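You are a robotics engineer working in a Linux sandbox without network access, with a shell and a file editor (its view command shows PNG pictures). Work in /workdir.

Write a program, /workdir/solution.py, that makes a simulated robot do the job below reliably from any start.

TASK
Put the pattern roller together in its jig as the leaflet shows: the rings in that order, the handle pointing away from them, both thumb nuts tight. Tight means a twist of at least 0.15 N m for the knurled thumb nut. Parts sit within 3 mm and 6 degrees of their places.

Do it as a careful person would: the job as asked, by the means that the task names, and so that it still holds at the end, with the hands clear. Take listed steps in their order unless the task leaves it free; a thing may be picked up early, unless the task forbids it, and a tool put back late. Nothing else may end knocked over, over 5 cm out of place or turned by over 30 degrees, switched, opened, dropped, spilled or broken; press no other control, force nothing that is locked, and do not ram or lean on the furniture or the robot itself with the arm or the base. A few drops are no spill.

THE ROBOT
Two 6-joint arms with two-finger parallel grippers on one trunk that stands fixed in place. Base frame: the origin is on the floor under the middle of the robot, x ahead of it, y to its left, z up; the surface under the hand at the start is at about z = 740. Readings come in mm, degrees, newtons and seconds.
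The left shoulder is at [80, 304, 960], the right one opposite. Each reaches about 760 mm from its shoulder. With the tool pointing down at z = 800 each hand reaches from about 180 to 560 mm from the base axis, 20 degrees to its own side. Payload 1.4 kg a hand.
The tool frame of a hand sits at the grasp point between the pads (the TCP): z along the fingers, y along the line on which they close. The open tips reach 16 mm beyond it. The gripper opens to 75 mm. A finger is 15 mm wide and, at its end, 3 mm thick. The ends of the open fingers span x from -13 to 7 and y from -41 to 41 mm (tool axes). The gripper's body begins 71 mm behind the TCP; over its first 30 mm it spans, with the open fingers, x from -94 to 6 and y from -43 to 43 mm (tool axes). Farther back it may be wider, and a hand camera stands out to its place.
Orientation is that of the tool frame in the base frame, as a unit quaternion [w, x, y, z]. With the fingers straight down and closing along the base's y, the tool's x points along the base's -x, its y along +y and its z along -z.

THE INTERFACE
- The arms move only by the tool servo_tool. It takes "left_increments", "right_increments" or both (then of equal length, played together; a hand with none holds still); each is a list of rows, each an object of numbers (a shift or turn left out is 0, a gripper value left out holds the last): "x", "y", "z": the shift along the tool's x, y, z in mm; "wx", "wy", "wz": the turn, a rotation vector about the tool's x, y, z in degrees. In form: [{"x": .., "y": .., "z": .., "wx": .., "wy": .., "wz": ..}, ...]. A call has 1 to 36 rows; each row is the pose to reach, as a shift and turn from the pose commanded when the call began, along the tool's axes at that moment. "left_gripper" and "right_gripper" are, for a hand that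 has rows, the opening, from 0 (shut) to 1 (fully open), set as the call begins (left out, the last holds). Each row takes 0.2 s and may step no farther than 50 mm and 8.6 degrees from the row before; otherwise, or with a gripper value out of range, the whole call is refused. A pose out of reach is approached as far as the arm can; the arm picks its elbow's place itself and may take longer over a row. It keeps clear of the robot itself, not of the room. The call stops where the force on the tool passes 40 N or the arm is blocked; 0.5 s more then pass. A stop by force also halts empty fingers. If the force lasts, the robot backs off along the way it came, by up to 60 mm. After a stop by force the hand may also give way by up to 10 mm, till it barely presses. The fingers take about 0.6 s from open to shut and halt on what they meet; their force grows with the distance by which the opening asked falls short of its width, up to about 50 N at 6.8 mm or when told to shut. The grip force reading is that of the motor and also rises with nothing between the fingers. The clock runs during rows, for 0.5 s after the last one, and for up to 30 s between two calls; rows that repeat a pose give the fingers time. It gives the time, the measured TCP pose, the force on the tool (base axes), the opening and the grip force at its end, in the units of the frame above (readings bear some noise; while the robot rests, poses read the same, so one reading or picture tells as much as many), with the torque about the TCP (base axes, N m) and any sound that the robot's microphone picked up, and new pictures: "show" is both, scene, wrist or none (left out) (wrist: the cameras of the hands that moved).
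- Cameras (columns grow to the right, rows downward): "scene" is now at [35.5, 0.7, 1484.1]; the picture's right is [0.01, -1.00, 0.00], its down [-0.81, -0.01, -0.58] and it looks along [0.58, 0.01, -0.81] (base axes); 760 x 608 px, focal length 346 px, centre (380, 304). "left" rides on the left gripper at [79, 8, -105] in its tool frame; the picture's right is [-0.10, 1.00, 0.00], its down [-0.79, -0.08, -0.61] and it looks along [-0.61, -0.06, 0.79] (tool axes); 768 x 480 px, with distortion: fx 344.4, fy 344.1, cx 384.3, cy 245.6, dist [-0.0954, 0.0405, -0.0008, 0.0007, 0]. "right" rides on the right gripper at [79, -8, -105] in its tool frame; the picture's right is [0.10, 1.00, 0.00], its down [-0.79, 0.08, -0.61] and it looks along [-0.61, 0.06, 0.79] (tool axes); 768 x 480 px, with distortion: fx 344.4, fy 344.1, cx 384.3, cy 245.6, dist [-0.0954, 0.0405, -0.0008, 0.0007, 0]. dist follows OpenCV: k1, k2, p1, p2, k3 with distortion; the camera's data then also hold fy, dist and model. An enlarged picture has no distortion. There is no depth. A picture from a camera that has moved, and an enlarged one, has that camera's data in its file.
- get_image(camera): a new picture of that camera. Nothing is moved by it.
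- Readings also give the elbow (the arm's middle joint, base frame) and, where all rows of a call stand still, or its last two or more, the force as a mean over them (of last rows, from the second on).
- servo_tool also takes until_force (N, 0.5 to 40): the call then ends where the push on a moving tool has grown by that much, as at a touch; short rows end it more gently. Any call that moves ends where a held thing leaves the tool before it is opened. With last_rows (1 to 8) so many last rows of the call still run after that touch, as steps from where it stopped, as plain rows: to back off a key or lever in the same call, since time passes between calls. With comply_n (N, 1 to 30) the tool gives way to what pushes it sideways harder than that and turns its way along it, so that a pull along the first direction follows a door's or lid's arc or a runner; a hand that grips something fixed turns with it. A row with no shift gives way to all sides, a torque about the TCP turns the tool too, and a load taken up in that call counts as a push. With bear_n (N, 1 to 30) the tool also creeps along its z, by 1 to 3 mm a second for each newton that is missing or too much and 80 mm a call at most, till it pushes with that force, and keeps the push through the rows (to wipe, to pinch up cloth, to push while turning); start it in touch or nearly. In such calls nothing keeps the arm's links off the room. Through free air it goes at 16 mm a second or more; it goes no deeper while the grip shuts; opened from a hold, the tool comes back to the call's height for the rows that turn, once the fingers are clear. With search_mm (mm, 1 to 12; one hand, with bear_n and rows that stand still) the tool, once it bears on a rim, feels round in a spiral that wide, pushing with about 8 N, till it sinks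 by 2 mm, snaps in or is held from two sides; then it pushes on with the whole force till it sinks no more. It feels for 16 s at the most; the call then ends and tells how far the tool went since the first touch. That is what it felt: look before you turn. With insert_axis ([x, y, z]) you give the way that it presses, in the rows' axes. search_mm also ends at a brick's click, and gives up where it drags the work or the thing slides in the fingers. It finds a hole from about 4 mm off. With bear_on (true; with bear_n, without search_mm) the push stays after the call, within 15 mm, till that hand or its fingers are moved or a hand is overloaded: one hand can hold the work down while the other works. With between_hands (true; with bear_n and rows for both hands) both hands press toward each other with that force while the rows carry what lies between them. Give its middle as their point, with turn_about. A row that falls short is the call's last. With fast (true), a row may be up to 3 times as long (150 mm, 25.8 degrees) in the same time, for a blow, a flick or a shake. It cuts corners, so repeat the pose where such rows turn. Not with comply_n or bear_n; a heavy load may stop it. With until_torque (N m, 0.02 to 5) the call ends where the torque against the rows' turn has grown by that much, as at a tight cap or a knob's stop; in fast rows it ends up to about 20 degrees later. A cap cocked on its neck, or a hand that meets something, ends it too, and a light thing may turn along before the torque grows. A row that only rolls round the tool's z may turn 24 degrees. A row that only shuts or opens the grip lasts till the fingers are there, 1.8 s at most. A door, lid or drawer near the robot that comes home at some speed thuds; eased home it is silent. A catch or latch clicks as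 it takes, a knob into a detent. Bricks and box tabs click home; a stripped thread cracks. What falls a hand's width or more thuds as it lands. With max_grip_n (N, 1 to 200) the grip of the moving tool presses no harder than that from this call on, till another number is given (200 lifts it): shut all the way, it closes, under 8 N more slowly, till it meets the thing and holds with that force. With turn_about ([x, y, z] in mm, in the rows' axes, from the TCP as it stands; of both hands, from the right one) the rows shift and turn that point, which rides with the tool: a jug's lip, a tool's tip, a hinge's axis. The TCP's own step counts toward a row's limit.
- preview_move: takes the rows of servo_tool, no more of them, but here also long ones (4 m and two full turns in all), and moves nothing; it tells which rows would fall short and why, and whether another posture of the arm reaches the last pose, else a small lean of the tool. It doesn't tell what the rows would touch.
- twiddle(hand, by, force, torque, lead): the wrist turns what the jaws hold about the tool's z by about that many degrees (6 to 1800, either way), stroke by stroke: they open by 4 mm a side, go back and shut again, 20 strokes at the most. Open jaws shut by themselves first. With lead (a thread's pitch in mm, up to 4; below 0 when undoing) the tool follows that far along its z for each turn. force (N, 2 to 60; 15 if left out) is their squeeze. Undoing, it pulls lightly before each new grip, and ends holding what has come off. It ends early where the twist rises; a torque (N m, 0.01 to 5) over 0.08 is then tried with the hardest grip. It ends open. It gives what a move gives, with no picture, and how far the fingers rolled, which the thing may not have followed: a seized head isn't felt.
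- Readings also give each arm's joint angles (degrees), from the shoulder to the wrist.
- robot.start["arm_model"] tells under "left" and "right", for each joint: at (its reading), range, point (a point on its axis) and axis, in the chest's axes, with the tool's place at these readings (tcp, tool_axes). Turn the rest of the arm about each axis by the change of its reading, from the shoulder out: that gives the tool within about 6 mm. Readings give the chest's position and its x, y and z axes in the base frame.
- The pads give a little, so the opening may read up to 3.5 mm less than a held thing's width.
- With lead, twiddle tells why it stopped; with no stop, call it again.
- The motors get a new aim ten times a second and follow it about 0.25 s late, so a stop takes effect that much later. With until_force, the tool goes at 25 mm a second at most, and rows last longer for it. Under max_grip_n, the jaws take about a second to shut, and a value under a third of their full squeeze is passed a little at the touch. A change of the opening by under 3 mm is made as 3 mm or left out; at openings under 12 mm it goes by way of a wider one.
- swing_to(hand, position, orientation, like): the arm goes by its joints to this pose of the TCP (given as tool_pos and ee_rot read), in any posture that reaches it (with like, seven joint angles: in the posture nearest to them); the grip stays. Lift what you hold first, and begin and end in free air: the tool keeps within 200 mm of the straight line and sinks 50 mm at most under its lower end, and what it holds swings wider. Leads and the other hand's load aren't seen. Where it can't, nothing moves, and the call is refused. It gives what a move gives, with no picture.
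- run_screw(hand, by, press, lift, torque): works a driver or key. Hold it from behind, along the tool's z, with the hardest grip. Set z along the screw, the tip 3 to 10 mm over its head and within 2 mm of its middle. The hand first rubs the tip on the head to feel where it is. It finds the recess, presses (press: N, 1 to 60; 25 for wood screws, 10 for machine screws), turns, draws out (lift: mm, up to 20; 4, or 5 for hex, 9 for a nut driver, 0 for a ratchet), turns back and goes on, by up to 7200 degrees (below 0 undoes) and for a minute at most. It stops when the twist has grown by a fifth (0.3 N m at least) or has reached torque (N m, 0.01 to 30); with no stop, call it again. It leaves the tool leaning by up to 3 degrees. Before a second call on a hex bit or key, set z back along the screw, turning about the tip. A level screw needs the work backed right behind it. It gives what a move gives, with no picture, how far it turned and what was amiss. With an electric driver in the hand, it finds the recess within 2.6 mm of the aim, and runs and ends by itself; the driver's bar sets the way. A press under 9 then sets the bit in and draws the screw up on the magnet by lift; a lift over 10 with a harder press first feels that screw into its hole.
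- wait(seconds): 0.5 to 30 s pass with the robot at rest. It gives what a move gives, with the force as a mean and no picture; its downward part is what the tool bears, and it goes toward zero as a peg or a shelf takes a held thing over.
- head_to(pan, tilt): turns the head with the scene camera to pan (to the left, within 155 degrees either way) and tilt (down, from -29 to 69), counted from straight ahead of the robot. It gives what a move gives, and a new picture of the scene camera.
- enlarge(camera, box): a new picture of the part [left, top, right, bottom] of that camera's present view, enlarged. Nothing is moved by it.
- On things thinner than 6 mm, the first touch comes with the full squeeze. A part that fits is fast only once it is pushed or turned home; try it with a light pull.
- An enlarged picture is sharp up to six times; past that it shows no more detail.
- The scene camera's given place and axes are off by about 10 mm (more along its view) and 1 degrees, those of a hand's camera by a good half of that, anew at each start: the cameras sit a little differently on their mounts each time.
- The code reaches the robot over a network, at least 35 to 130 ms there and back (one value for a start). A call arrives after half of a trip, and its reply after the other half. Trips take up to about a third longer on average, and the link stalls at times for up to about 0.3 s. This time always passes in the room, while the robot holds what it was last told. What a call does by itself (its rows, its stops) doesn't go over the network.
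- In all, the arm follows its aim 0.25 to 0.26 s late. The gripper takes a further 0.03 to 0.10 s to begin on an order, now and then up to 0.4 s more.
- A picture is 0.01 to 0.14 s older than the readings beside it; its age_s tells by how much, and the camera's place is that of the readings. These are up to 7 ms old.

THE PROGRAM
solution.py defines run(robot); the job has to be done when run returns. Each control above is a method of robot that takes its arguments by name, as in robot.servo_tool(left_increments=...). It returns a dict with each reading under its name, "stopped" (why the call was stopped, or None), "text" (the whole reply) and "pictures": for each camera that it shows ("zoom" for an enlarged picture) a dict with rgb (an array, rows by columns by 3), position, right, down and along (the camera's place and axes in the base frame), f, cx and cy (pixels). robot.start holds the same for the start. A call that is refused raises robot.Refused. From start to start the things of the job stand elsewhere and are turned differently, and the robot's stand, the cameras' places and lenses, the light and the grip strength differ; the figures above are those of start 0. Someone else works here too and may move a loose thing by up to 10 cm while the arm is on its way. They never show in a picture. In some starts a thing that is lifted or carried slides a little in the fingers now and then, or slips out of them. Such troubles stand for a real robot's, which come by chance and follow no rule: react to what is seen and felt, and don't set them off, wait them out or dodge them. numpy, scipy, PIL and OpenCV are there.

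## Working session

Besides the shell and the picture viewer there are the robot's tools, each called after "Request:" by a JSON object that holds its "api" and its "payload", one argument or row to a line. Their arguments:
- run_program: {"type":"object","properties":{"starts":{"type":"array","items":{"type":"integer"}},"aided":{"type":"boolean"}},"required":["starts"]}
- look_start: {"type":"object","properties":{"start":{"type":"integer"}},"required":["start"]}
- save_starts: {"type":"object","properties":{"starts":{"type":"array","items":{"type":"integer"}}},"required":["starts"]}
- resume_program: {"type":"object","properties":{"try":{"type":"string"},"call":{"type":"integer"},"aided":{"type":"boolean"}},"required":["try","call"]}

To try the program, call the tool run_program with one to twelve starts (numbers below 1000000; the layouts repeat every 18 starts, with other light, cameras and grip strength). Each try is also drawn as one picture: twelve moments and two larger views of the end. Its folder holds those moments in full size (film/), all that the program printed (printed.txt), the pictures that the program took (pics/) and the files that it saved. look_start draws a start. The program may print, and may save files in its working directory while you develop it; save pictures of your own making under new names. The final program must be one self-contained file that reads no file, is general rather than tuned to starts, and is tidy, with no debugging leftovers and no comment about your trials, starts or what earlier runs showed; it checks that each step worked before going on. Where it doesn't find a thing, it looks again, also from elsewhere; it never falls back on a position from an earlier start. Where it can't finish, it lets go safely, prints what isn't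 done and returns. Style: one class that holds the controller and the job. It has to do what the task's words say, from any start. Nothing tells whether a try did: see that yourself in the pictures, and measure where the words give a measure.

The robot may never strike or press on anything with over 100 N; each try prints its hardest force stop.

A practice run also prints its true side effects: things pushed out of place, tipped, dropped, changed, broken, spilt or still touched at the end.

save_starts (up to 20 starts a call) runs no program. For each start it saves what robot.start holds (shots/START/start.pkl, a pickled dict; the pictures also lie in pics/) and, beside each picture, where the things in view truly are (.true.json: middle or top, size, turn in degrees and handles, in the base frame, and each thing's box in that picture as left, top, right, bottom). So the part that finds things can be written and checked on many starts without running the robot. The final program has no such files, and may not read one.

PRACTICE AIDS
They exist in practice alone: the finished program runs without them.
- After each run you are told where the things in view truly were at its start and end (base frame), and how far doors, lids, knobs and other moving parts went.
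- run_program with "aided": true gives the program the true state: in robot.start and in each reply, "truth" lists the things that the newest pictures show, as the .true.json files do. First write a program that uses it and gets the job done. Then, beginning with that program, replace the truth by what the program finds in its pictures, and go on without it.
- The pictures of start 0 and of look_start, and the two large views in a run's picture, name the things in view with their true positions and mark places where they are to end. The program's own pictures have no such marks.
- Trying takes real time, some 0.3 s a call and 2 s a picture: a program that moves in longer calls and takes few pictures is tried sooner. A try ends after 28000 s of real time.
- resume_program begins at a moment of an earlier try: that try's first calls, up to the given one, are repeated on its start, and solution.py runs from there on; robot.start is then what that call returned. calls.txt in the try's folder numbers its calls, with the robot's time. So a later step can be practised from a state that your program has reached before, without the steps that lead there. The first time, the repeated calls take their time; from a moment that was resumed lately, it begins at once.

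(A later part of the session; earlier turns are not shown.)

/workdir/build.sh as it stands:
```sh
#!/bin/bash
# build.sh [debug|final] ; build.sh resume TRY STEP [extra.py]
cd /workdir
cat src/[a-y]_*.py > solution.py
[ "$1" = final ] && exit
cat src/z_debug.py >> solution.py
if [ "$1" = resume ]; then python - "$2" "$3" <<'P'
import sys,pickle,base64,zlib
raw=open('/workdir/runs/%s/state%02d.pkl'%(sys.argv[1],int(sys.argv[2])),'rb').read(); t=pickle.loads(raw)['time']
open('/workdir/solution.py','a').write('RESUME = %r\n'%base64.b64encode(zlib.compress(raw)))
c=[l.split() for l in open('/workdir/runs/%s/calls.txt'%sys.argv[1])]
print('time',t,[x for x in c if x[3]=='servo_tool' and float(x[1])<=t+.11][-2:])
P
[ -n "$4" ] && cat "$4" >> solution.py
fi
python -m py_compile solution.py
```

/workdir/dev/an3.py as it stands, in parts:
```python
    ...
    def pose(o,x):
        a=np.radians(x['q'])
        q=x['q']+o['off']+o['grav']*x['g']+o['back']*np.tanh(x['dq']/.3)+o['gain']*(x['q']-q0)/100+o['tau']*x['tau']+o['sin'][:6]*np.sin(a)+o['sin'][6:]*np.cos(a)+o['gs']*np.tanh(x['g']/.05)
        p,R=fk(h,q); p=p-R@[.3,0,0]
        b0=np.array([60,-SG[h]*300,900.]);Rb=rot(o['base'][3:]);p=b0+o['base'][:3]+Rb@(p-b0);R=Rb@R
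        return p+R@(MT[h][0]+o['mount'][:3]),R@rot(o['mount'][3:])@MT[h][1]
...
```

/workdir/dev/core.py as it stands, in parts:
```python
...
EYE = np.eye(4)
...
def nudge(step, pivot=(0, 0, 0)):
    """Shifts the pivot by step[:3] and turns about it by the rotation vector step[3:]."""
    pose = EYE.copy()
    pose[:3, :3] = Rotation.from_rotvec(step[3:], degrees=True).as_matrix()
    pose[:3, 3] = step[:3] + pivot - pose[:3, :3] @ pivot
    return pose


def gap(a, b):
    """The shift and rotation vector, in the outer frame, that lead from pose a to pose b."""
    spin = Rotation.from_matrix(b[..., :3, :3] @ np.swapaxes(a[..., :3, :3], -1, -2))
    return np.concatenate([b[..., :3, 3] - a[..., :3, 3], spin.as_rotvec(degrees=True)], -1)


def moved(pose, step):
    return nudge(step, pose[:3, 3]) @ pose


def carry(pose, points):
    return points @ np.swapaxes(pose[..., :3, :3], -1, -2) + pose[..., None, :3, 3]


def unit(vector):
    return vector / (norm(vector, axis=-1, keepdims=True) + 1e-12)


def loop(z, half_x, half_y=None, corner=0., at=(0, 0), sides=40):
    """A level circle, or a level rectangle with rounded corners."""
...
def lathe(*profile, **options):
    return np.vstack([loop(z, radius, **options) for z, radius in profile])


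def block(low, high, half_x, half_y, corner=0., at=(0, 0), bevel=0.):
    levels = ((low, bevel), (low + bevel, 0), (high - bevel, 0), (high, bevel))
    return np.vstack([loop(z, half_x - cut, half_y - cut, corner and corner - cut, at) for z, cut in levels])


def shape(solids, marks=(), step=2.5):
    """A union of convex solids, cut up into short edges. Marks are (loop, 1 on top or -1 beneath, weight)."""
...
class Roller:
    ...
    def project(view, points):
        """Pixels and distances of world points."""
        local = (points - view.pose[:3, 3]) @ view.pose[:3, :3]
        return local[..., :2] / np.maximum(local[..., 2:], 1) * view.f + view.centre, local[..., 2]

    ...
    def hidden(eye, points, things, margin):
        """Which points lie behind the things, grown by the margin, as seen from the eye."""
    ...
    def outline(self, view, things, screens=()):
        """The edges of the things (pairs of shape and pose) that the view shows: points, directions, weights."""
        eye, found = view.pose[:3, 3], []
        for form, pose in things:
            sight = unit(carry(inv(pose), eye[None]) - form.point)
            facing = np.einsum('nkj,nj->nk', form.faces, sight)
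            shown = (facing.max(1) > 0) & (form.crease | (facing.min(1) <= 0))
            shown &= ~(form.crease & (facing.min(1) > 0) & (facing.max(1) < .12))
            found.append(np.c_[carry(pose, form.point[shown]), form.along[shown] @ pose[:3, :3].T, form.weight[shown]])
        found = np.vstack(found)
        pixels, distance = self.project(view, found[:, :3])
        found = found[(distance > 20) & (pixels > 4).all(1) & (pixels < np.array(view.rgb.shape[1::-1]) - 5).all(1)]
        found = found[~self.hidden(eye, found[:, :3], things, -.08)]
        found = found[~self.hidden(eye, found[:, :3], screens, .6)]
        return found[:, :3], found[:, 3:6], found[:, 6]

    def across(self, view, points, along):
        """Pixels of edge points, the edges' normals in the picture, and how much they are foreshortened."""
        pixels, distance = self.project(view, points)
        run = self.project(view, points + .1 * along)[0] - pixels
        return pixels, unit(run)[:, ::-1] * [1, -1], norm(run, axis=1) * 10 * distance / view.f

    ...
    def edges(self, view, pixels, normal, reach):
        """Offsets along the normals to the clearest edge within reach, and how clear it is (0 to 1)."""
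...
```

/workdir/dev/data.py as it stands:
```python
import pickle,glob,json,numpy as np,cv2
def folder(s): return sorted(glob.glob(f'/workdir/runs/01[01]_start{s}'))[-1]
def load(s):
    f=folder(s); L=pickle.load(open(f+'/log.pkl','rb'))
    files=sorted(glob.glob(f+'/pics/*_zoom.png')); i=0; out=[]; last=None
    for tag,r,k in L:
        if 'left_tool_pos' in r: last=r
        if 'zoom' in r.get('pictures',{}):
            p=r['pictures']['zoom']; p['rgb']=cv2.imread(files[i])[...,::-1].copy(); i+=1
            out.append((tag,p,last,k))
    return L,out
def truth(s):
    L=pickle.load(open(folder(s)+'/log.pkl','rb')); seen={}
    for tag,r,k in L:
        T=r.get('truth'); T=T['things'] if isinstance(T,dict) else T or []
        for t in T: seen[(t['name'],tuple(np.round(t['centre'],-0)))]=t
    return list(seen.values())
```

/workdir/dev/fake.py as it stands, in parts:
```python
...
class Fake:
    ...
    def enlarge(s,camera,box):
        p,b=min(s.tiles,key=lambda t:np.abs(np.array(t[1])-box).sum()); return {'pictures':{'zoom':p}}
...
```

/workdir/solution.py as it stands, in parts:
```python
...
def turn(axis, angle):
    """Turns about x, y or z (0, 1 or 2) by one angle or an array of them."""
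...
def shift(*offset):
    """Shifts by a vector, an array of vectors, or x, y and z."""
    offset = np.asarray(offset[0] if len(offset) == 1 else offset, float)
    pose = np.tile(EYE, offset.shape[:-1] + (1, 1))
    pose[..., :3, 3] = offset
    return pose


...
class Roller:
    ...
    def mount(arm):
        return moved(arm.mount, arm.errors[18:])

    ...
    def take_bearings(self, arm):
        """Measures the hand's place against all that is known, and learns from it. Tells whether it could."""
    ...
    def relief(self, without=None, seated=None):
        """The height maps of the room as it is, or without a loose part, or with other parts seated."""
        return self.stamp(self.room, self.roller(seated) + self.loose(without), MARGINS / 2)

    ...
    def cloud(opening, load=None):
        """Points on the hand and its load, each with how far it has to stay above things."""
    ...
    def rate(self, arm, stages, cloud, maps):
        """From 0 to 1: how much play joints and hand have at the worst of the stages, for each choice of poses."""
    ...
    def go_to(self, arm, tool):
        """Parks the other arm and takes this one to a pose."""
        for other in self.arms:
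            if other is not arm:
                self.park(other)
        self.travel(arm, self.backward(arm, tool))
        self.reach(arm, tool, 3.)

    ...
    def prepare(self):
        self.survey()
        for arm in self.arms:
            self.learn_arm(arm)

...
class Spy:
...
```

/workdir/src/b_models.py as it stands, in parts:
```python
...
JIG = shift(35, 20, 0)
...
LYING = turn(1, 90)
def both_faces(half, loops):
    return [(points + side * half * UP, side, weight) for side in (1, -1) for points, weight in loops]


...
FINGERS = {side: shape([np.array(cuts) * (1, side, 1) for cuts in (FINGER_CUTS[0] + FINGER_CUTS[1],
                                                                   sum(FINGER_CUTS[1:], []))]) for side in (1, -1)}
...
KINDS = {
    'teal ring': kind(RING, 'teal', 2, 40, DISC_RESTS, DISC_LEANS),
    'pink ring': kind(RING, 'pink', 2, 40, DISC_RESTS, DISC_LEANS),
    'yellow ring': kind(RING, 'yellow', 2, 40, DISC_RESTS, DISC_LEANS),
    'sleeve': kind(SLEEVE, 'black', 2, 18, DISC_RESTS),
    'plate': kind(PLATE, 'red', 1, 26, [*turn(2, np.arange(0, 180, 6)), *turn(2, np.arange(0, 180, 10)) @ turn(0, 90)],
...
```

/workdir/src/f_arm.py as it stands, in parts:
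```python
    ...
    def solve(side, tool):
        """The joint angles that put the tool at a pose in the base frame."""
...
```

```bash
cd /workdir; cat > dev/dm.py <<'E'
import sys,cv2,numpy as np
run=sys.argv[1]; cols=int(sys.argv[2]); ims=[cv2.imread(f'/workdir/runs/{run}/d{int(n):03d}.jpg') for n in sys.argv[3:]]
w=min(768,1800//cols); ims=[cv2.resize(i,(w,w*480//768),interpolation=cv2.INTER_AREA) for i in ims]
while len(ims)%cols: ims.append(ims[0]*0)
cv2.imwrite('/workdir/pics/m.png',np.vstack([np.hstack(ims[k:k+cols]) for k in range(0,len(ims),cols)]))
E
python dev/dm.py 013_start5 2 5 9 10 15; sed -n 91,200p runs/013_start5/out.txt | cut -c1-200 | grep -v "reach:" | awk 'NR<45'
```

```text
 240.8 !! thread: it won't go over the rod [79.2 94.6 77.2 93.3]
 240.8 !! install: it won't go over the rod [79.2 94.6 77.2 93.3]
       release at [ 36.7  50.6 136.2] h-99 l38 r-0 [ 36.   47.  125.9] ax[ 0.4 -0.1] yaw-139.9
       travel left to [-152.5  430.4  262.1] h-2 l-5 r-2 pace [36. 36. 36.]
 249.6 find_on_rod: 1.0 score 0.80 at seat 0.79 median -0.04 #52 TRUE [36. 45. 12.] tilt 0 yaw 32.0 
 249.6 survey: #53 bush [35. 45. 13.]; teal ring [-103.  336.    8.]; teal ring [135. 267.   8.]; pink ring [ 92. 178.   8.]; pink ring [-144.  119.    8.]; yellow ring [ 78. 107.   8.]; yellow ring [
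===== step 0 bush time 249.6 real 616
===== step 1 sleeve time 249.6 real 616
       plan sleeve right q0.85 open 33 [  62.1 -348.    35.1] h2 l30 r0 
       travel right to [  34.6 -349.    82.8] h2 l30 r-0 pace [36. 36. 36.]
 261.9 take_bearings: right True off [-1.   1.6  0.4  0.  -0.2  0.3] bias [-0.1  0.8 -0.1 -0.  -0.1  0.1] [81 81 81]
 261.9 inspect: sleeve [  65.5 -347.4   22. ] ax[0. 0.] yaw2.8 moved [-0.1  0.4  0.  -0.   0.   0.7] #54 TRUE [  65. -347.   22.] tilt 0 yaw 103.0 [99]
 268.0 inspect: sleeve [  65.7 -345.8   22. ] ax[0. 0.] yaw4.5 moved [ 0.2  1.6 -0.   0.  -0.   1.7] #55 TRUE [  65. -347.   22.] tilt 0 yaw 103.0 [98]
 274.1 check_hold: slid [ 0.4 -0.1 -0.8  2.4  0.5  3.7] w 16.7 #56 [100]
 274.1 pick: True [ 99  98 100]
       travel right to [ 32.3  -5.7 188.6] h14 l30 r0 pace [26. 36. 36.]
 278.8 take_bearings: right True off [-0.2  1.1  0.3  0.1  0.  -0.1] bias [-0.8  1.4  0.1 -0.  -0.1  0. ] [94]
 278.8 check_aim: [  0.1 -23.4 177.2] ax[-0.1  0.1] yaw10.7 corr [-0.   0.1  0.2] slid [ 0.   0.1 -0.  -0.5 -0.2 -0.9] F [-2. -2. -2.] #57 TRUE [ 36.  -3. 176.] tilt 1 yaw 114.0 [83 81]
 283.7 check_aim: [  0.1 -26.3 167.9] ax[ 0.1 -0.1] yaw7.5 corr [-0.1 -1.3  1.9] slid [-0.1 -0.   0.1  1.   0.   1.5] F [-1. -0. -1.] #58 TRUE [ 37.  -6. 165.] tilt 0 yaw 114.0 [87 95]
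 288.0 check_aim: [ -1.  -24.5 169.3] ax[ 0.1 -0.2] yaw8.5 corr [-1.5  0.4  1.1] slid [ 0.1  0.  -0.2  0.5 -0.   1. ] F [-2. -3. -1.] #59 TRUE [ 37.  -4. 166.] tilt 0 yaw 116.0 [87 96]
 291.3 check_aim: [ -0.5 -25.2 166.5] ax[ 0.2 -0.1] yaw7.2 corr [-0.4  0.   0.2] slid [-0.1  0.   0.1  1.5 -0.   2.4] F [-1. -0. -2.] #60 TRUE [ 38.  -4. 163.] tilt 0 yaw 118.0 [88 96]
 293.4 check_aim: [  0.5 -25.5 160.4] ax[0.2 0.2] yaw11.7 corr [-0.2 -0.8  0.4] slid [-0.1 -0.1  0.1 -1.1  0.1 -1.8] F [-2. -1.  1.] #61 TRUE [ 39.  -4. 157.] tilt 0 yaw 120.0 [87 99]
 296.2 check_aim: [  0.2 -26.5 142. ] ax[-0.  -0.1] yaw10.9 corr [ 0.6 -1.1 -2.9] slid [ 0.2 -0.  -0.2 -0.4 -0.  -0.7] F [-2. -3.  0.] #62 TRUE [ 39.  -5. 141.] tilt 0 yaw 119.0 [ 93 100]
 299.5 check_aim: [  0.3 -24.8 143.3] ax[-0.1 -0. ] yaw13.9 corr [ 0.4  0.1 -0.9] slid [-0.1  0.   0.1 -1.9 -0.  -3.3] F [ 1. -0. -1.] #63 TRUE [ 39.  -4. 143.] tilt 0 yaw 118.0 [92 97]
 303.7 check_aim: [  0.  -24.2 144.2] ax[ 0.2 -0.1] yaw10.9 corr [-0.1  0.8  0. ] slid [ 0.  -0.  -0.  -0.4  0.  -0.4] F [-1. -1. -2.] #64 TRUE [ 38.  -3. 144.] tilt 0 yaw 115.0 [ 91 100]
 305.8 check_aim: [  0.3 -24.1 141.8] ax[-1.   0.3] yaw3.6 corr [-1.6  0.1  0.3] slid [-0.   0.   0.   3.5  0.   5.7] F [3. 2. 4.] #65 TRUE [ 40.  -3. 141.] tilt 1 yaw 114.0 [93 98]
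 310.1 check_aim: [ -0.2 -24.9 146.1] ax[ 0.3 -0.4] yaw13.5 corr [-0.7  0.2  0.5] slid [-0.  -0.   0.  -1.8  0.  -3. ] F [-3. -2. -1.] #66 TRUE [ 39.  -3. 145.] tilt 1 yaw 121.0 [ 93 100]
 314.4 check_aim: [  0.3 -26.5 142.8] ax[-0.4  0.2] yaw4.7 corr [ 0.4 -1.1 -0.7] slid [ 0.  -0.  -0.1  2.5 -0.   4.3] F [2. 2. 0.] #67 TRUE [ 40.  -5. 142.] tilt 0 yaw 117.0 [93 96]
 318.7 check_aim: [ -0.6 -24.6 144.9] ax[ 0.1 -0.2] yaw11.1 corr [-0.3  0.4  0.4] slid [-0.  -0.  -0.  -0.6 -0.1 -0.9] F [3. 3. 0.] #68 TRUE [ 39.  -3. 144.] tilt 0 yaw 122.0 [93 93]
 320.7 check_aim: [ -0.8 -23.9 143. ] ax[-1.9  0.7] yaw-0.3 corr [-3.9  0.8  1.3] slid [ 0.  -0.  -0.   5.4  0.   9.1] F [2. 2. 6.] #69 TRUE [ 43.  -3. 142.] tilt 1 yaw 121.0 [ 96 100]
 325.1 check_aim: [ -0.5 -25.8 144.1] ax[ 0.7 -0.4] yaw3.7 corr [ 1.  -0.7 -0. ] slid [-0.   0.1  0.   3.3  0.   5.6] F [-3. -2. -1.] #70 TRUE [ 42.  -4. 142.] tilt 2 yaw 132.0 [94 99]
 329.4 check_aim: [ -1.1 -25.2 145.3] ax[-0.3  0.1] yaw21.5 corr [-0.3 -1.5 -0.1] slid [  0.   -0.   -0.1  -5.9  -0.  -10. ] F [-3. -3. -0.] #71 TRUE [ 42.  -3. 143.] tilt 1 yaw 138.0 [92 95]
 331.9 check_aim: [ -0.3 -24.5 143.5] ax[ 0.1 -0. ] yaw5.7 corr [ 0.7  0.3 -0.7] slid [0.  0.  0.  2.  0.1 3.4] F [-2. -4. -1.] #72 TRUE [ 43.  -4. 142.] tilt 2 yaw 126.0 [ 96 100]
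 333.9 check_aim: [ -1.2 -23.9 143.4] ax[-1.9  0.7] yaw7.2 corr [-4.   1.3  1.2] slid [-0.  -0.   0.   1.3  0.   2.2] F [-4. -4.  5.] #73 TRUE [ 45.  -4. 142.] tilt 1 yaw 130.0 [93 97]
 338.1 check_aim: [ -1.1 -24.4 143.9] ax[-0.3 -0.1] yaw16.5 corr [-2.2  0.6 -0.1] slid [ 0.   0.  -0.  -3.2  0.  -5.4] F [2. 2. 5.] #74 TRUE [ 47.  -4. 142.] tilt 3 yaw 133.0 [95 99]
 342.6 check_aim: [  0.8 -26.  143.6] ax[-0.7  0.4] yaw12.5 corr [-0.8 -0.1 -0.7] slid [ 0.  -0.  -0.1 -1.3  0.  -2.3] F [2. 2. 3.] #75 TRUE [ 50.  -6. 142.] tilt 3 yaw 126.0 [ 92 100]
 346.9 check_aim: [  0.9 -24.6 144.7] ax[ 0.4 -0.2] yaw15.6 corr [-0.4  0.2 -0.2] slid [-0.1  0.   0.1 -3.  -0.  -5. ] F [-3. -2. -0.] #76 TRUE [ 50.  -5. 143.] tilt 4 yaw 124.0 [94 95]
 348.9 check_aim: [  2.6 -24.5 142.6] ax[-1.2  0.2] yaw11.3 corr [-2.6  0.1 -0.4] slid [-0.   0.   0.1 -0.8  0.2 -1.3] F [ 2. -0.  8.] #77 TRUE [ 56.  -6. 142.] tilt 3 yaw 118.0 [57 93]
 353.1 check_aim: [  0.7 -24.2 143.2] ax[ 0.3 -0.2] yaw11.0 corr [ 2.1 -0.2  0.2] slid [ 0.1 -0.  -0.1 -0.5 -0.1 -1.1] F [-3. -3. -1.] #78 TRUE [ 51.  -4. 142.] tilt 4 yaw 117.0 [93 97]
 356.4 check_aim: [  0.9 -24.3 143.9] ax[ 0.3 -0.5] yaw10.8 corr [ 0.4 -0.1 -0.5] slid [-0.1  0.   0.1 -0.7  0.1 -0.9] F [-1. -0.  0.] #79 TRUE [ 50.  -4. 143.] tilt 4 yaw 116.0 [91 98]
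 358.6 check_aim: [  0.7 -24.6 144.8] ax[-0.  -0.3] yaw9.0 corr [ 0.7 -0.1 -0. ] slid [ 0.1 -0.  -0.1  0.5 -0.1  0.9] F [-4. -3. -1.] #80 TRUE [ 49.  -5. 144.] tilt 3 yaw 115.0 [ 95 100]
 360.6 check_aim: [  0.8 -23.8 143. ] ax[-1.2  0.8] yaw7.8 corr [-2.1  0.1  0.8] slid [0.  0.  0.  0.9 0.1 1.5] F [-1. -0.  6.] #81 TRUE [ 52.  -4. 142.] tilt 3 yaw 115.0 [89 99]
 364.9 check_aim: [  0.9 -25.9 142.8] ax[ 0.6 -0.6] yaw7.2 corr [ 1.3 -0.3 -1. ] slid [-0.  -0.   0.   1.4  0.   2.4] F [ 1.  1. -0.] #82 TRUE [ 50.  -6. 142.] tilt 5 yaw 118.0 [ 96 100]
 369.1 check_aim: [  0.4 -26.3 143.5] ax[-0.1 -0.1] yaw8.8 corr [ 0.2 -0.6  0.6] slid [ 0.   0.  -0.   0.5 -0.   0.7] F [ 0. -0.  0.] #83 TRUE [ 50.  -6. 142.] tilt 4 yaw 120.0 [97 98]
```

View /workdir/pics/m.png

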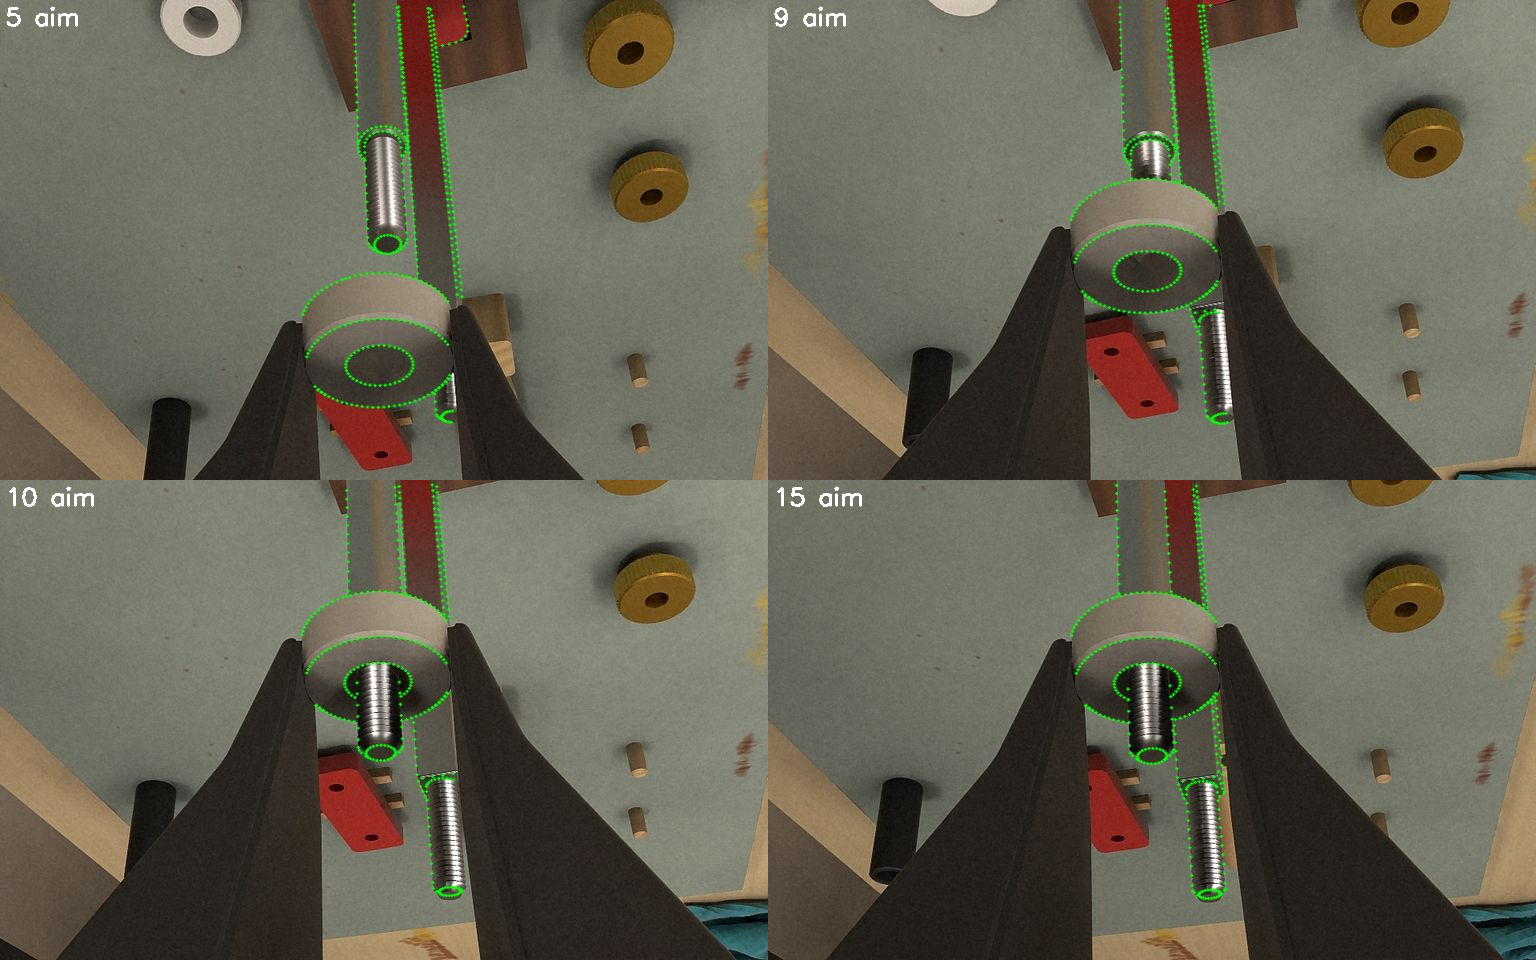

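```bash
cd /workdir; ls runs/013_start5/pics | wc -l; ls runs/013_start5/pics | sed -n '30,60p' | tr '\n' ' '; python - <<'E'
import cv2,numpy as np,glob
fs=sorted(glob.glob('/workdir/runs/013_start5/pics/*_zoom.png'))
def find(n):
    d=cv2.resize(cv2.imread('/workdir/runs/013_start5/d%03d.jpg'%n),(48,30),interpolation=cv2.INTER_AREA).astype(float)
    return min(fs,key=lambda f:np.abs(S[f]-d).mean())
S={f:cv2.resize(cv2.imread(f),(48,30),interpolation=cv2.INTER_AREA) for f in fs}
a=cv2.imread(find(5)); b=cv2.imread(find(57)); c=cv2.imread(find(15)); print(find(5),find(57))
z=lambda im,x,y:cv2.resize(im[y:y+190,x:x+110],None,fx=4,fy=4,interpolation=cv2.INTER_CUBIC)
cv2.imwrite('/workdir/pics/m.png',np.hstack([z(a,330,90),z(c,390,260),cv2.resize(b,(1216,760))[:,150:1100]]))
E
```

```text
516
023_zoom.png 028_zoom.json 028_zoom.png 029_zoom.json 029_zoom.png 032_zoom.json 032_zoom.png 034_zoom.json 034_zoom.png 037_zoom.json 037_zoom.png 043_zoom.json 043_zoom.png 046_zoom.json 046_zoom.png 048_zoom.json 048_zoom.png 055_zoom.json 055_zoom.png 059_zoom.json 059_zoom.png 060_zoom.json 060_zoom.png 063_zoom.json 063_zoom.png 067_zoom.json 067_zoom.png 073_zoom.json 073_zoom.png 075_zoom.json 075_zoom.png /workdir/runs/013_start5/pics/060_zoom.png /workdir/runs/013_start5/pics/283_zoom.png
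```

View /workdir/pics/m.png

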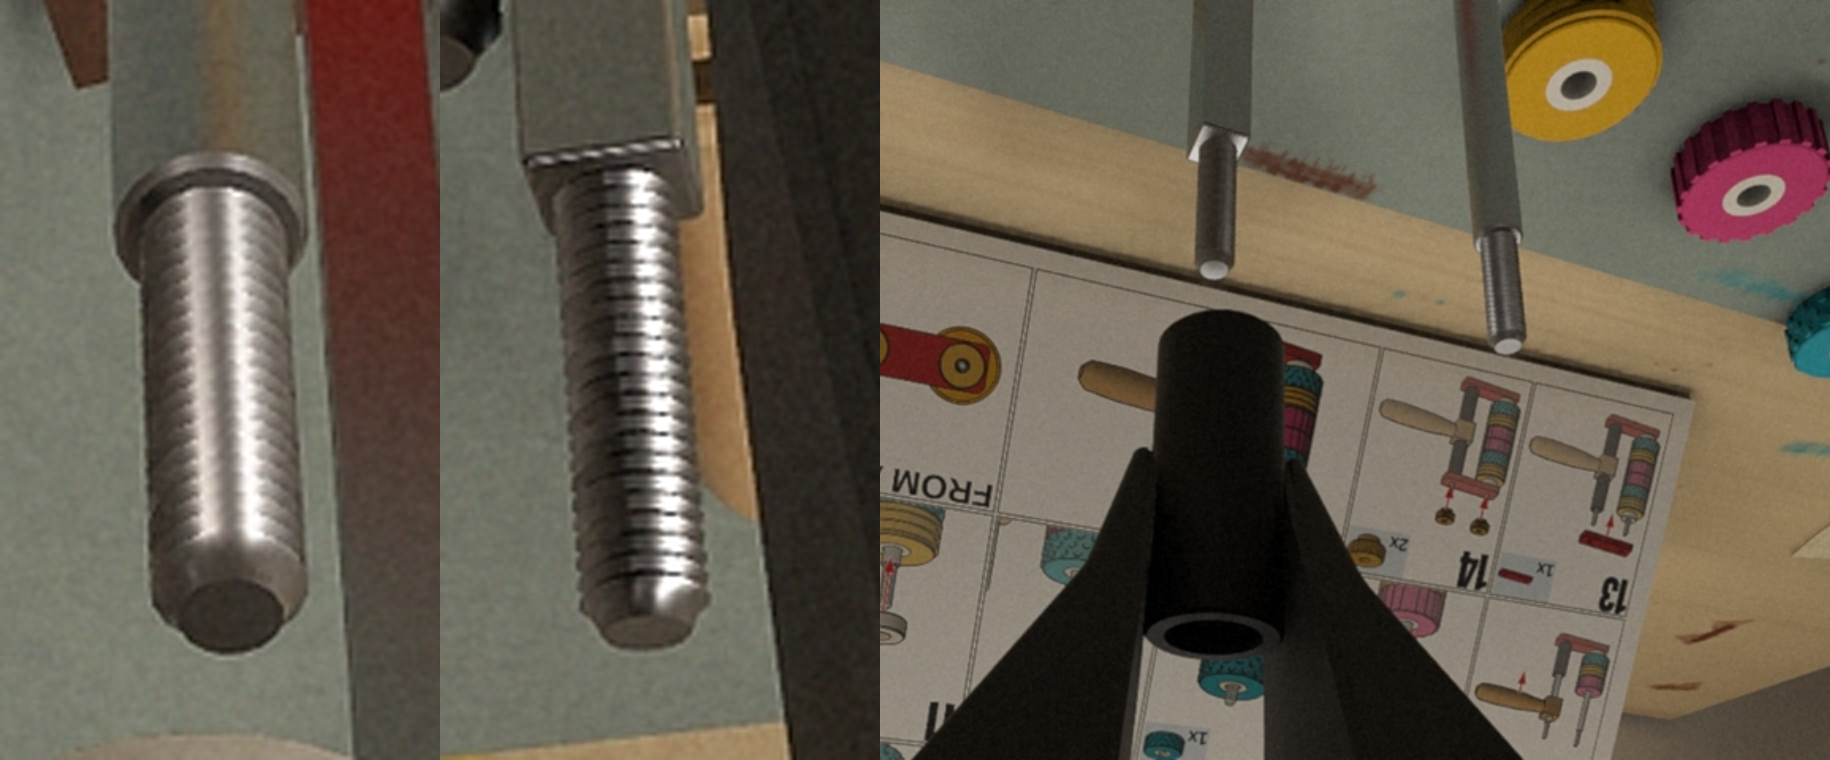

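```bash
cd /workdir; cat > dev/m1.py <<'E'

def run(robot):
    self = Roller(Spy(robot)); self.prepare(); shots = []
    for arm in self.arms:
        got = []
        for k in range(7):
            target = np.array([35, 20, 90.]) if k < 4 else self.parts[self.dice.integers(14)].pose[:3, 3] * (1, 0, 1) + (0, -arm.side * (70 + 60 * (k - 4)), 0)
            x, y, z, heading, lean = self.dice.uniform((-60, -60, 165, -130, -10), (60, 60, 185, 130, 35), (3000, 5)).T
            if k >= 4: z -= 90
            tools = shift(np.c_[x + target[0] - 20, y + target[1], z]) @ turn(2, heading) @ turn(1, 180 - lean)
            seen = (inv(tools @ self.mount(arm)) @ (*target, 1))[:, :3]
            tools = tools[(abs(seen[:, 0]) < .3 * seen[:, 2]) & (abs(seen[:, 1] / seen[:, 2] + .2) < .2)]
            tools = tools[self.rate(arm, [tools], self.cloud(75), self.relief()) > .6]
            if not len(tools): continue
            tool = tools[np.min([norm(tools - t, axis=(1, 2)) * 0 + norm(tools[:, :3, 1] - t[:3, 1], axis=1) for t in got], 0).argmax()] if got else tools[0]
            got.append(tool)
            self.go_to(arm, tool); self.take_bearings(arm); views = []
            for top in (0, 160):
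                for left in (0, 256, 512):
                    p = robot.enlarge(camera=arm.name, box=[left, top, left + 256, top + 160])['pictures']['zoom']
                    views.append(dict(rgb=cv2.imencode('.png', p['rgb'])[1], f=p['f'], centre=np.array([p['cx'], p['cy']]) - .5))
            shots.append(dict(pose=self.tool(arm) @ self.mount(arm), tool=self.tool(arm), views=views))
    pickle.dump((self.parts, shots), open('shots.pkl', 'wb'))
E
./build.sh; cat dev/m1.py >> solution.py
```

```text
(no output)
```

Request:
{"api": "run_program", "payload": {
  "starts": [5,2]
}}

```text
start 5: the program ran to its end; ended at 160 s after 154 calls; force stops 0; side effects: none; picture: runs/014_start5/film.png
truly, at the start (base frame, mm): white bush middle [307.0, 98.0, 756.0], turned -147.0 degrees; teal pattern ring middle [520.0, 287.0, 760.0], turned -128.0 degrees; yellow pattern ring middle [463.0, 127.0, 760.0], turned 38.0 degrees; pink pattern ring middle [477.0, 198.0, 760.0], turned 76.0 degrees; pink pattern ring middle [241.0, 139.0, 760.0], turned -16.0 degrees; teal pattern ring middle [282.0, 356.0, 760.0], turned -131.0 degrees; yellow pattern ring middle [277.0, 226.0, 760.0], turned -40.0 degrees; white bush middle [362.0, 28.0, 756.0], turned 169.0 degrees; black sleeve middle [264.0, -154.0, 774.0], turned -9.0 degrees; black sleeve middle [450.0, -327.0, 774.0], turned 103.0 degrees; wooden handle middle [410.0, -181.0, 764.0], turned -93.0 degrees; side plate middle [350.0, -180.0, 761.0], turned -87.0 degrees; knurled thumb nut middle [476.0, -11.0, 759.0], turned -126.0 degrees; knurled thumb nut middle [481.0, -69.0, 759.0], turned -68.0 degrees; roller frame middle [420.0, 40.0, 823.0], turned -90.0 degrees; roller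 project board middle [385.0, 20.0, 753.0], turned -90.0 degrees
truly, at the end (base frame, mm): white bush middle [307.0, 98.0, 756.0], turned -147.0 degrees; teal pattern ring middle [520.0, 287.0, 760.0], turned -128.0 degrees; yellow pattern ring middle [463.0, 127.0, 760.0], turned 38.0 degrees; pink pattern ring middle [477.0, 198.0, 760.0], turned 76.0 degrees; pink pattern ring middle [241.0, 139.0, 760.0], turned -16.0 degrees; teal pattern ring middle [282.0, 356.0, 760.0], turned -131.0 degrees; yellow pattern ring middle [277.0, 226.0, 760.0], turned -40.0 degrees; white bush middle [362.0, 28.0, 756.0], turned 169.0 degrees; black sleeve middle [264.0, -154.0, 774.0], turned -9.0 degrees; black sleeve middle [450.0, -327.0, 774.0], turned 103.0 degrees; wooden handle middle [410.0, -181.0, 764.0], turned -93.0 degrees; side plate middle [350.0, -180.0, 761.0], turned -87.0 degrees; knurled thumb nut middle [476.0, -11.0, 759.0], turned -126.0 degrees; knurled thumb nut middle [481.0, -69.0, 759.0], turned -68.0 degrees; roller frame middle [420.0, 40.0, 823.0], turned -90.0 degrees; roller project board middle [385.0, 20.0, 753.0], turned -90.0 degrees

start 2: the program ran to its end; ended at 155 s after 151 calls; force stops 0; side effects: none; picture: runs/014_start2/film.png
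truly, at the start (base frame, mm): white bush middle [347.0, 44.0, 756.0], turned -63.0 degrees; teal pattern ring middle [405.0, 297.0, 760.0], turned -84.0 degrees; yellow pattern ring middle [564.0, 84.0, 760.0], turned 172.0 degrees; pink pattern ring middle [418.0, 172.0, 760.0], turned -50.0 degrees; pink pattern ring middle [417.0, 94.0, 760.0], turned -95.0 degrees; teal pattern ring middle [515.0, 320.0, 760.0], turned 144.0 degrees; yellow pattern ring middle [318.0, 169.0, 760.0], turned 36.0 degrees; white bush middle [563.0, -19.0, 756.0], turned 143.0 degrees; black sleeve middle [398.0, -314.0, 774.0], turned -41.0 degrees; black sleeve middle [349.0, -236.0, 774.0], turned 29.0 degrees; wooden handle middle [508.0, -204.0, 764.0], turned -120.0 degrees; side plate middle [400.0, -230.0, 761.0], turned -87.0 degrees; knurled thumb nut middle [427.0, -105.0, 759.0], turned 40.0 degrees; knurled thumb nut middle [487.0, -87.0, 759.0], turned -4.0 degrees; roller frame middle [470.0, -10.0, 823.0], turned -90.0 degrees; roller project board middle [435.0, -30.0, 753.0], turned -90.0 degrees
truly, at the end (base frame, mm): white bush middle [347.0, 44.0, 756.0], turned -63.0 degrees; teal pattern ring middle [405.0, 297.0, 760.0], turned -84.0 degrees; yellow pattern ring middle [564.0, 84.0, 760.0], turned 172.0 degrees; pink pattern ring middle [418.0, 172.0, 760.0], turned -50.0 degrees; pink pattern ring middle [417.0, 94.0, 760.0], turned -95.0 degrees; teal pattern ring middle [515.0, 320.0, 760.0], turned 144.0 degrees; yellow pattern ring middle [318.0, 169.0, 760.0], turned 36.0 degrees; white bush middle [563.0, -19.0, 756.0], turned 143.0 degrees; black sleeve middle [398.0, -314.0, 774.0], turned -41.0 degrees; black sleeve middle [349.0, -236.0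, 774.0], turned 29.0 degrees; wooden handle middle [508.0, -204.0, 764.0], turned -120.0 degrees; side plate middle [400.0, -230.0, 761.0], turned -87.0 degrees; knurled thumb nut middle [427.0, -105.0, 759.0], turned 40.0 degrees; knurled thumb nut middle [487.0, -87.0, 759.0], turned -4.0 degrees; roller project board middle [435.0, -30.0, 753.0], turned -90.0 degrees; roller frame middle [470.0, -10.0, 823.0], turned -90.0 degrees
```

```bash
cd /workdir/dev; cat > bundle.py <<'E'
from lab import *
import pickle
from scipy.spatial import cKDTree
P0=dict(rod=4.,sq=4.,stud=2.95,shr=120.6,shs=120.3,ch=.4,tip=142.,tipr=1.9,cone=1.4,bx=13.,by=38.,foot=8.1,
 jx=27.4,jy=52.4,jh=8.,jox=0.,joy=0.,Bx=149.8,By=379.8,
 b_r=11.,b_t=10.4,b_h=4.,b_c=.6,b_o=4.75, s_r=9.,s_t=8.6,s_h=22.,s_c=.4,s_o=6.2, n_r=12.1,n_t=11.3,n_b=11.3,n_lo=-3.,n_h=7.,n_c=.7,n_o=3.6,n_boss=7.5,
 p_x=38.,p_y=13.,p_h=4.,p_c=4.,p_o=3.2,p_s=25., h_x=12.,h_y=12.,h_z=12.,h_o=4.3,h_c=3.,h1=7.4,h2=9.4,h3=10.6,h4=11.4,h5=11.4,h6=10.3,h7=8.,hl=114.)
for c in 'tpy': P0.update({c+'_R':19.8,c+'_T':18.7,c+'_H':8.,c+'_C':1.,c+'_U':8.2,c+'_O':4.35})
def make(name,p):
    p=Record(**p); g=lambda k:getattr(p,name[0]+'_'+k)
    if name=='frame': return shape([lathe((8,p.rod),(p.shr-p.ch,p.rod),(p.shr,p.rod-p.ch),at=(0,25),sides=32),block(8,p.shs,p.sq,p.sq,at=(0,-25))]+[lathe((z,p.stud),(p.tip-p.cone,p.stud),(p.tip,p.tipr),at=(0,y),sides=24) for y,z in((25,p.shr),(-25,p.shs))],[(loop(p.foot,p.bx,p.by,4),1,1)],step=1.037)
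    if name=='jig': return shape([block(0,p.jh,p.jx,p.jy,at=(35+p.jox,20+p.joy))],step=2.037)
    if name=='board': return shape([block(-11.5,0,p.Bx,p.By)],step=5.037)
    if name.endswith('ring'): return shape([lathe((-g('H'),g('T')),(g('C')-g('H'),g('R')),(g('H')-g('C'),g('R')),(g('H'),g('T')),sides=56)],both_faces(g('H'),[(loop(0,g('U')),3),(loop(0,g('O')),3)]),step=2.537)
    if name in('bush','sleeve'): return shape([lathe((-g('h'),g('t')),(g('c')-g('h'),g('r')),(g('h')-g('c'),g('r')),(g('h'),g('t')))],both_faces(g('h'),[(loop(0,g('o')),2)]),step=1.537)
    if name=='nut': return shape([lathe((p.n_lo,p.n_b),(p.n_lo+p.n_c,p.n_r),(p.n_h-p.n_c,p.n_r),(p.n_h,p.n_t)),lathe((-7,p.n_boss),(p.n_lo,p.n_boss))],both_faces(p.n_h,[(loop(0,p.n_o),2)]),step=1.537)
    if name=='plate': return shape([block(-p.p_h,p.p_h,p.p_x,p.p_y,p.p_c)],both_faces(p.p_h,[(loop(0,p.p_o,at=(x,0),sides=24),2) for x in(p.p_s,-p.p_s)]),step=1.537)
    if name=='handle': return shape([block(-p.h_z,p.h_z,p.h_x,p.h_y,p.h_c),carry(LYING,lathe((12,p.h1),(30,p.h2),(48,p.h3),(66,p.h4),(84,p.h5),(106,p.h6),(p.hl,p.h7),sides=32))],both_faces(p.h_z,[(loop(0,p.h_o,p.h_o),2)]),step=2.037)
r=Roller.__new__(Roller); keys=list(P0); p=dict(P0)
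NAMES=['frame','jig','board',*KINDS]
def pre(name,k):
    if name=='frame': return k in 'rod sq stud shr shs ch tip tipr cone bx by foot'.split()
    if name=='jig': return k[0]=='j'
    if name=='board': return k[0]=='B'
    if name.endswith('ring'): return k[0]==name[0] and k[1:2]=='_' and k[2].isupper()
    if name=='handle': return k[0]=='h'
    return k[:2]==name[0]+'_' and k[2].islower()
scenes=[]
for run in sys.argv[1:]:
    parts,shots=pickle.load(open(f'/workdir/runs/{run}/shots.pkl','rb'))
    scenes.append(([Record(name='frame',pose=JIG),Record(name='jig',pose=EYE),Record(name='board',pose=EYE)]+parts,shots))
N=len(keys)
for things,shots in scenes:
    for t in things: t.i=N; N+=6
    for s in shots: s['i']=N; N+=6
for it,reach in enumerate((5,4,3,3,2,2,2)):
    F={n:make(n,p) for n in NAMES}; D={}
    for n in NAMES:
        D[n]={}
        for k in keys:
            if pre(n,k):
                f=make(n,{**p,k:p[k]+1e-4}); d,j=cKDTree(f.point).query(F[n].point); D[n][keys.index(k)]=(f.point[j]-F[n].point)/1e-4*(d<5e-4)[:,None]
    H=np.zeros((N,N)); b=np.zeros(N); stats={}
    for things,shots in scenes:
        allt=[(F[t.name],t.pose) for t in things]
        for s in shots:
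            fing=[(f,s['tool']@shift(0,side*37.5,0)) for side,f in FINGERS.items()]
            views=[Record(rgb=cv2.imdecode(v['rgb'],1).astype(np.float32),f=v['f'],centre=v['centre'],pose=s['pose']) for v in s['views']]
            eye=s['pose'][:3,3]
            for t in things:
                f=F[t.name]; sight=unit(carry(inv(t.pose),eye[None])-f.point); facing=np.einsum('nkj,nj->nk',f.faces,sight)
                sh=(facing.max(1)>0)&(f.crease|(facing.min(1)<=0))&~(f.crease&(facing.min(1)>0)&(facing.max(1)<.12)); j=np.flatnonzero(sh)
                pts=carry(t.pose,f.point[j]); k=~r.hidden(eye,pts,allt,-.08)&~r.hidden(eye,pts,fing,1.5)
                if t.name not in('jig','board','frame'): k&=norm(pts-eye,axis=1)<330
                j,pts=j[k],pts[k]
                for v in views:
                    u,d=r.project(v,pts); k=(d>20)&(u>8).all(1)&(u<[760,472]).all(1)
                    if k.sum()<3: continue
                    jj,q,d=j[k],pts[k],d[k]; u,n,seen=r.across(v,q,f.along[jj]@t.pose[:3,:3].T); off,st=r.edges(v,u,n,reach)
                    pull=np.c_[n,-(n*(u-v.centre)).sum(1)/v.f]@v.pose[:3,:3].T*(v.f/d)[:,None]
                    J=np.c_[pull,np.radians(np.cross(q-t.pose[:3,3],pull)),-pull,-np.radians(np.cross(q-eye,pull)),np.array([((dd[jj]@t.pose[:3,:3].T)*pull).sum(1) for dd in D[t.name].values()]).T]
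                    idx=np.r_[t.i+np.arange(6),s['i']+np.arange(6),list(D[t.name])].astype(int)
                    w=st*f.weight[jj]*seen*.3/.4**2/(1+(off/max(.7,reach/3))**2)**2
                    H[np.ix_(idx,idx)]+=J.T@(J*w[:,None]); b[idx]+=J.T@(w*off); stats.setdefault(t.name,[]).append(np.c_[off,st])
        for t in things:
            rest={'frame':0,'jig':0,'board':0,'bush':p['b_h'],'sleeve':p['s_h'],'nut':7,'handle':p['h_z'],'plate':5+p['p_h']}.get(t.name) if not t.name.endswith('ring') else p[t.name[0]+'_H']
            sig=np.array([1e-4]*6) if t.name in('jig','board') else np.array([5,5,.02,.02,.02,3.]) if t.name!='frame' else np.array([.01,.01,.01,.01,.01,.3])
            if t.name=='plate': sig[2]=.5
            H[t.i+np.arange(6),t.i+np.arange(6)]+=1/sig**2; b[t.i+2]+=(rest-t.pose[2,3])/sig[2]**2
        for s in shots: H[s['i']+np.arange(6),s['i']+np.arange(6)]+=1/np.array([3,3,3,1,1,1.])**2
    for k,key in enumerate(keys): H[k,k]+=1/.5**2; b[k]+=(P0[key]-p[key])/.5**2
    x=np.linalg.solve(H,b); sd=np.sqrt(np.diag(inv(H)))
    for k,key in enumerate(keys): p[key]+=x[k]
    for things,shots in scenes:
        for t in things: t.pose=moved(t.pose,x[t.i:t.i+6])
        for s in shots: m=nudge(x[s['i']:s['i']+6],s['pose'][:3,3]); s.setdefault('first',s['pose']); s['pose']=m@s['pose']; s['tool']=m@s['tool']
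print(' '.join('%s %.2f(%.0f)'%(key,p[key],sd[k]*100) for k,key in enumerate(keys)))
print({n:'%.2f'%np.median(abs(np.vstack(v)[:,0])[np.vstack(v)[:,1]>.5]) for n,v in stats.items()})
for things,shots in scenes:
    print([t.pose[:3,3].round(2) for t in things if t.name in('plate',)], np.degrees(things[0].pose[1,0]))
    print(np.array([gap(s['first'],s['pose']) for s in shots]).std(0),np.array([gap(s['first'],s['pose']) for s in shots]).mean(0))
pickle.dump((p,[([(t.name,t.pose) for t in th],[(s['pose'],s['tool']) for s in sh]) for th,sh in scenes]),open('bundle.pkl','wb'))
E
time python bundle.py 014_start5 014_start2
```

```text
rod 3.97(0) sq 3.90(0) stud 2.96(0) shr 120.76(3) shs 120.09(3) ch 0.37(1) tip 141.69(3) tipr 1.99(1) cone 1.39(5) bx 13.00(0) by 37.99(1) foot 8.03(1) jx 27.40(0) jy 52.40(1) jh 7.82(1) jox -0.08(1) joy 0.02(1) Bx 149.46(2) By 379.16(5) b_r 10.99(1) b_t 10.41(1) b_h 4.06(1) b_c 0.73(3) b_o 4.75(1) s_r 8.95(1) s_t 8.46(1) s_h 22.25(3) s_c 0.67(4) s_o 6.25(1) n_r 12.25(1) n_t 11.40(0) n_b 11.91(4) n_lo -2.79(6) n_h 7.06(1) n_c 1.37(4) n_o 3.64(1) n_boss 7.09(4) p_x 38.01(1) p_y 13.06(1) p_h 4.01(1) p_c 4.30(5) p_o 3.30(1) p_s 24.97(1) h_x 12.07(1) h_y 12.07(1) h_z 11.99(1) h_o 4.32(1) h_c 3.19(3) h1 7.46(2) h2 9.45(2) h3 11.12(2) h4 11.40(50) h5 11.98(2) h6 10.67(2) h7 7.84(7) hl 114.16(4) t_R 19.80(50) t_T 18.73(23) t_H 7.65(3) t_C 1.00(50) t_U 8.20(50) t_O 4.35(50) p_R 20.02(1) p_T 18.69(1) p_H 8.03(1) p_C 1.13(4) p_U 7.97(0) p_O 4.42(1) y_R 19.98(1) y_T 18.79(1) y_H 8.02(1) y_C 2.00(3) y_U 7.98(0) y_O 4.42(0)
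{'frame': '0.21', 'jig': '0.12', 'board': '0.13', 'nut': '0.20', 'bush': '0.19', 'pink ring': '0.31', 'yellow ring': '0.19', 'handle': '0.32', 'sleeve': '0.20', 'plate': '0.15', 'teal ring': '0.05'}
[array([ -34.99, -199.96,    8.93])] 0.013772292347989854
[0.25 0.29 0.26 0.05 0.04 0.02] [ 0.09  0.16 -0.3  -0.01  0.02  0.  ]
[array([ -35.1 , -199.82,    8.9 ])] 0.014722122704150086
[0.33 0.25 0.2  0.03 0.06 0.03] [-0.02  0.09 -0.33 -0.01 -0.01 -0.01]
real	0m50.809s
user	0m51.242s
sys	0m0.388s
```

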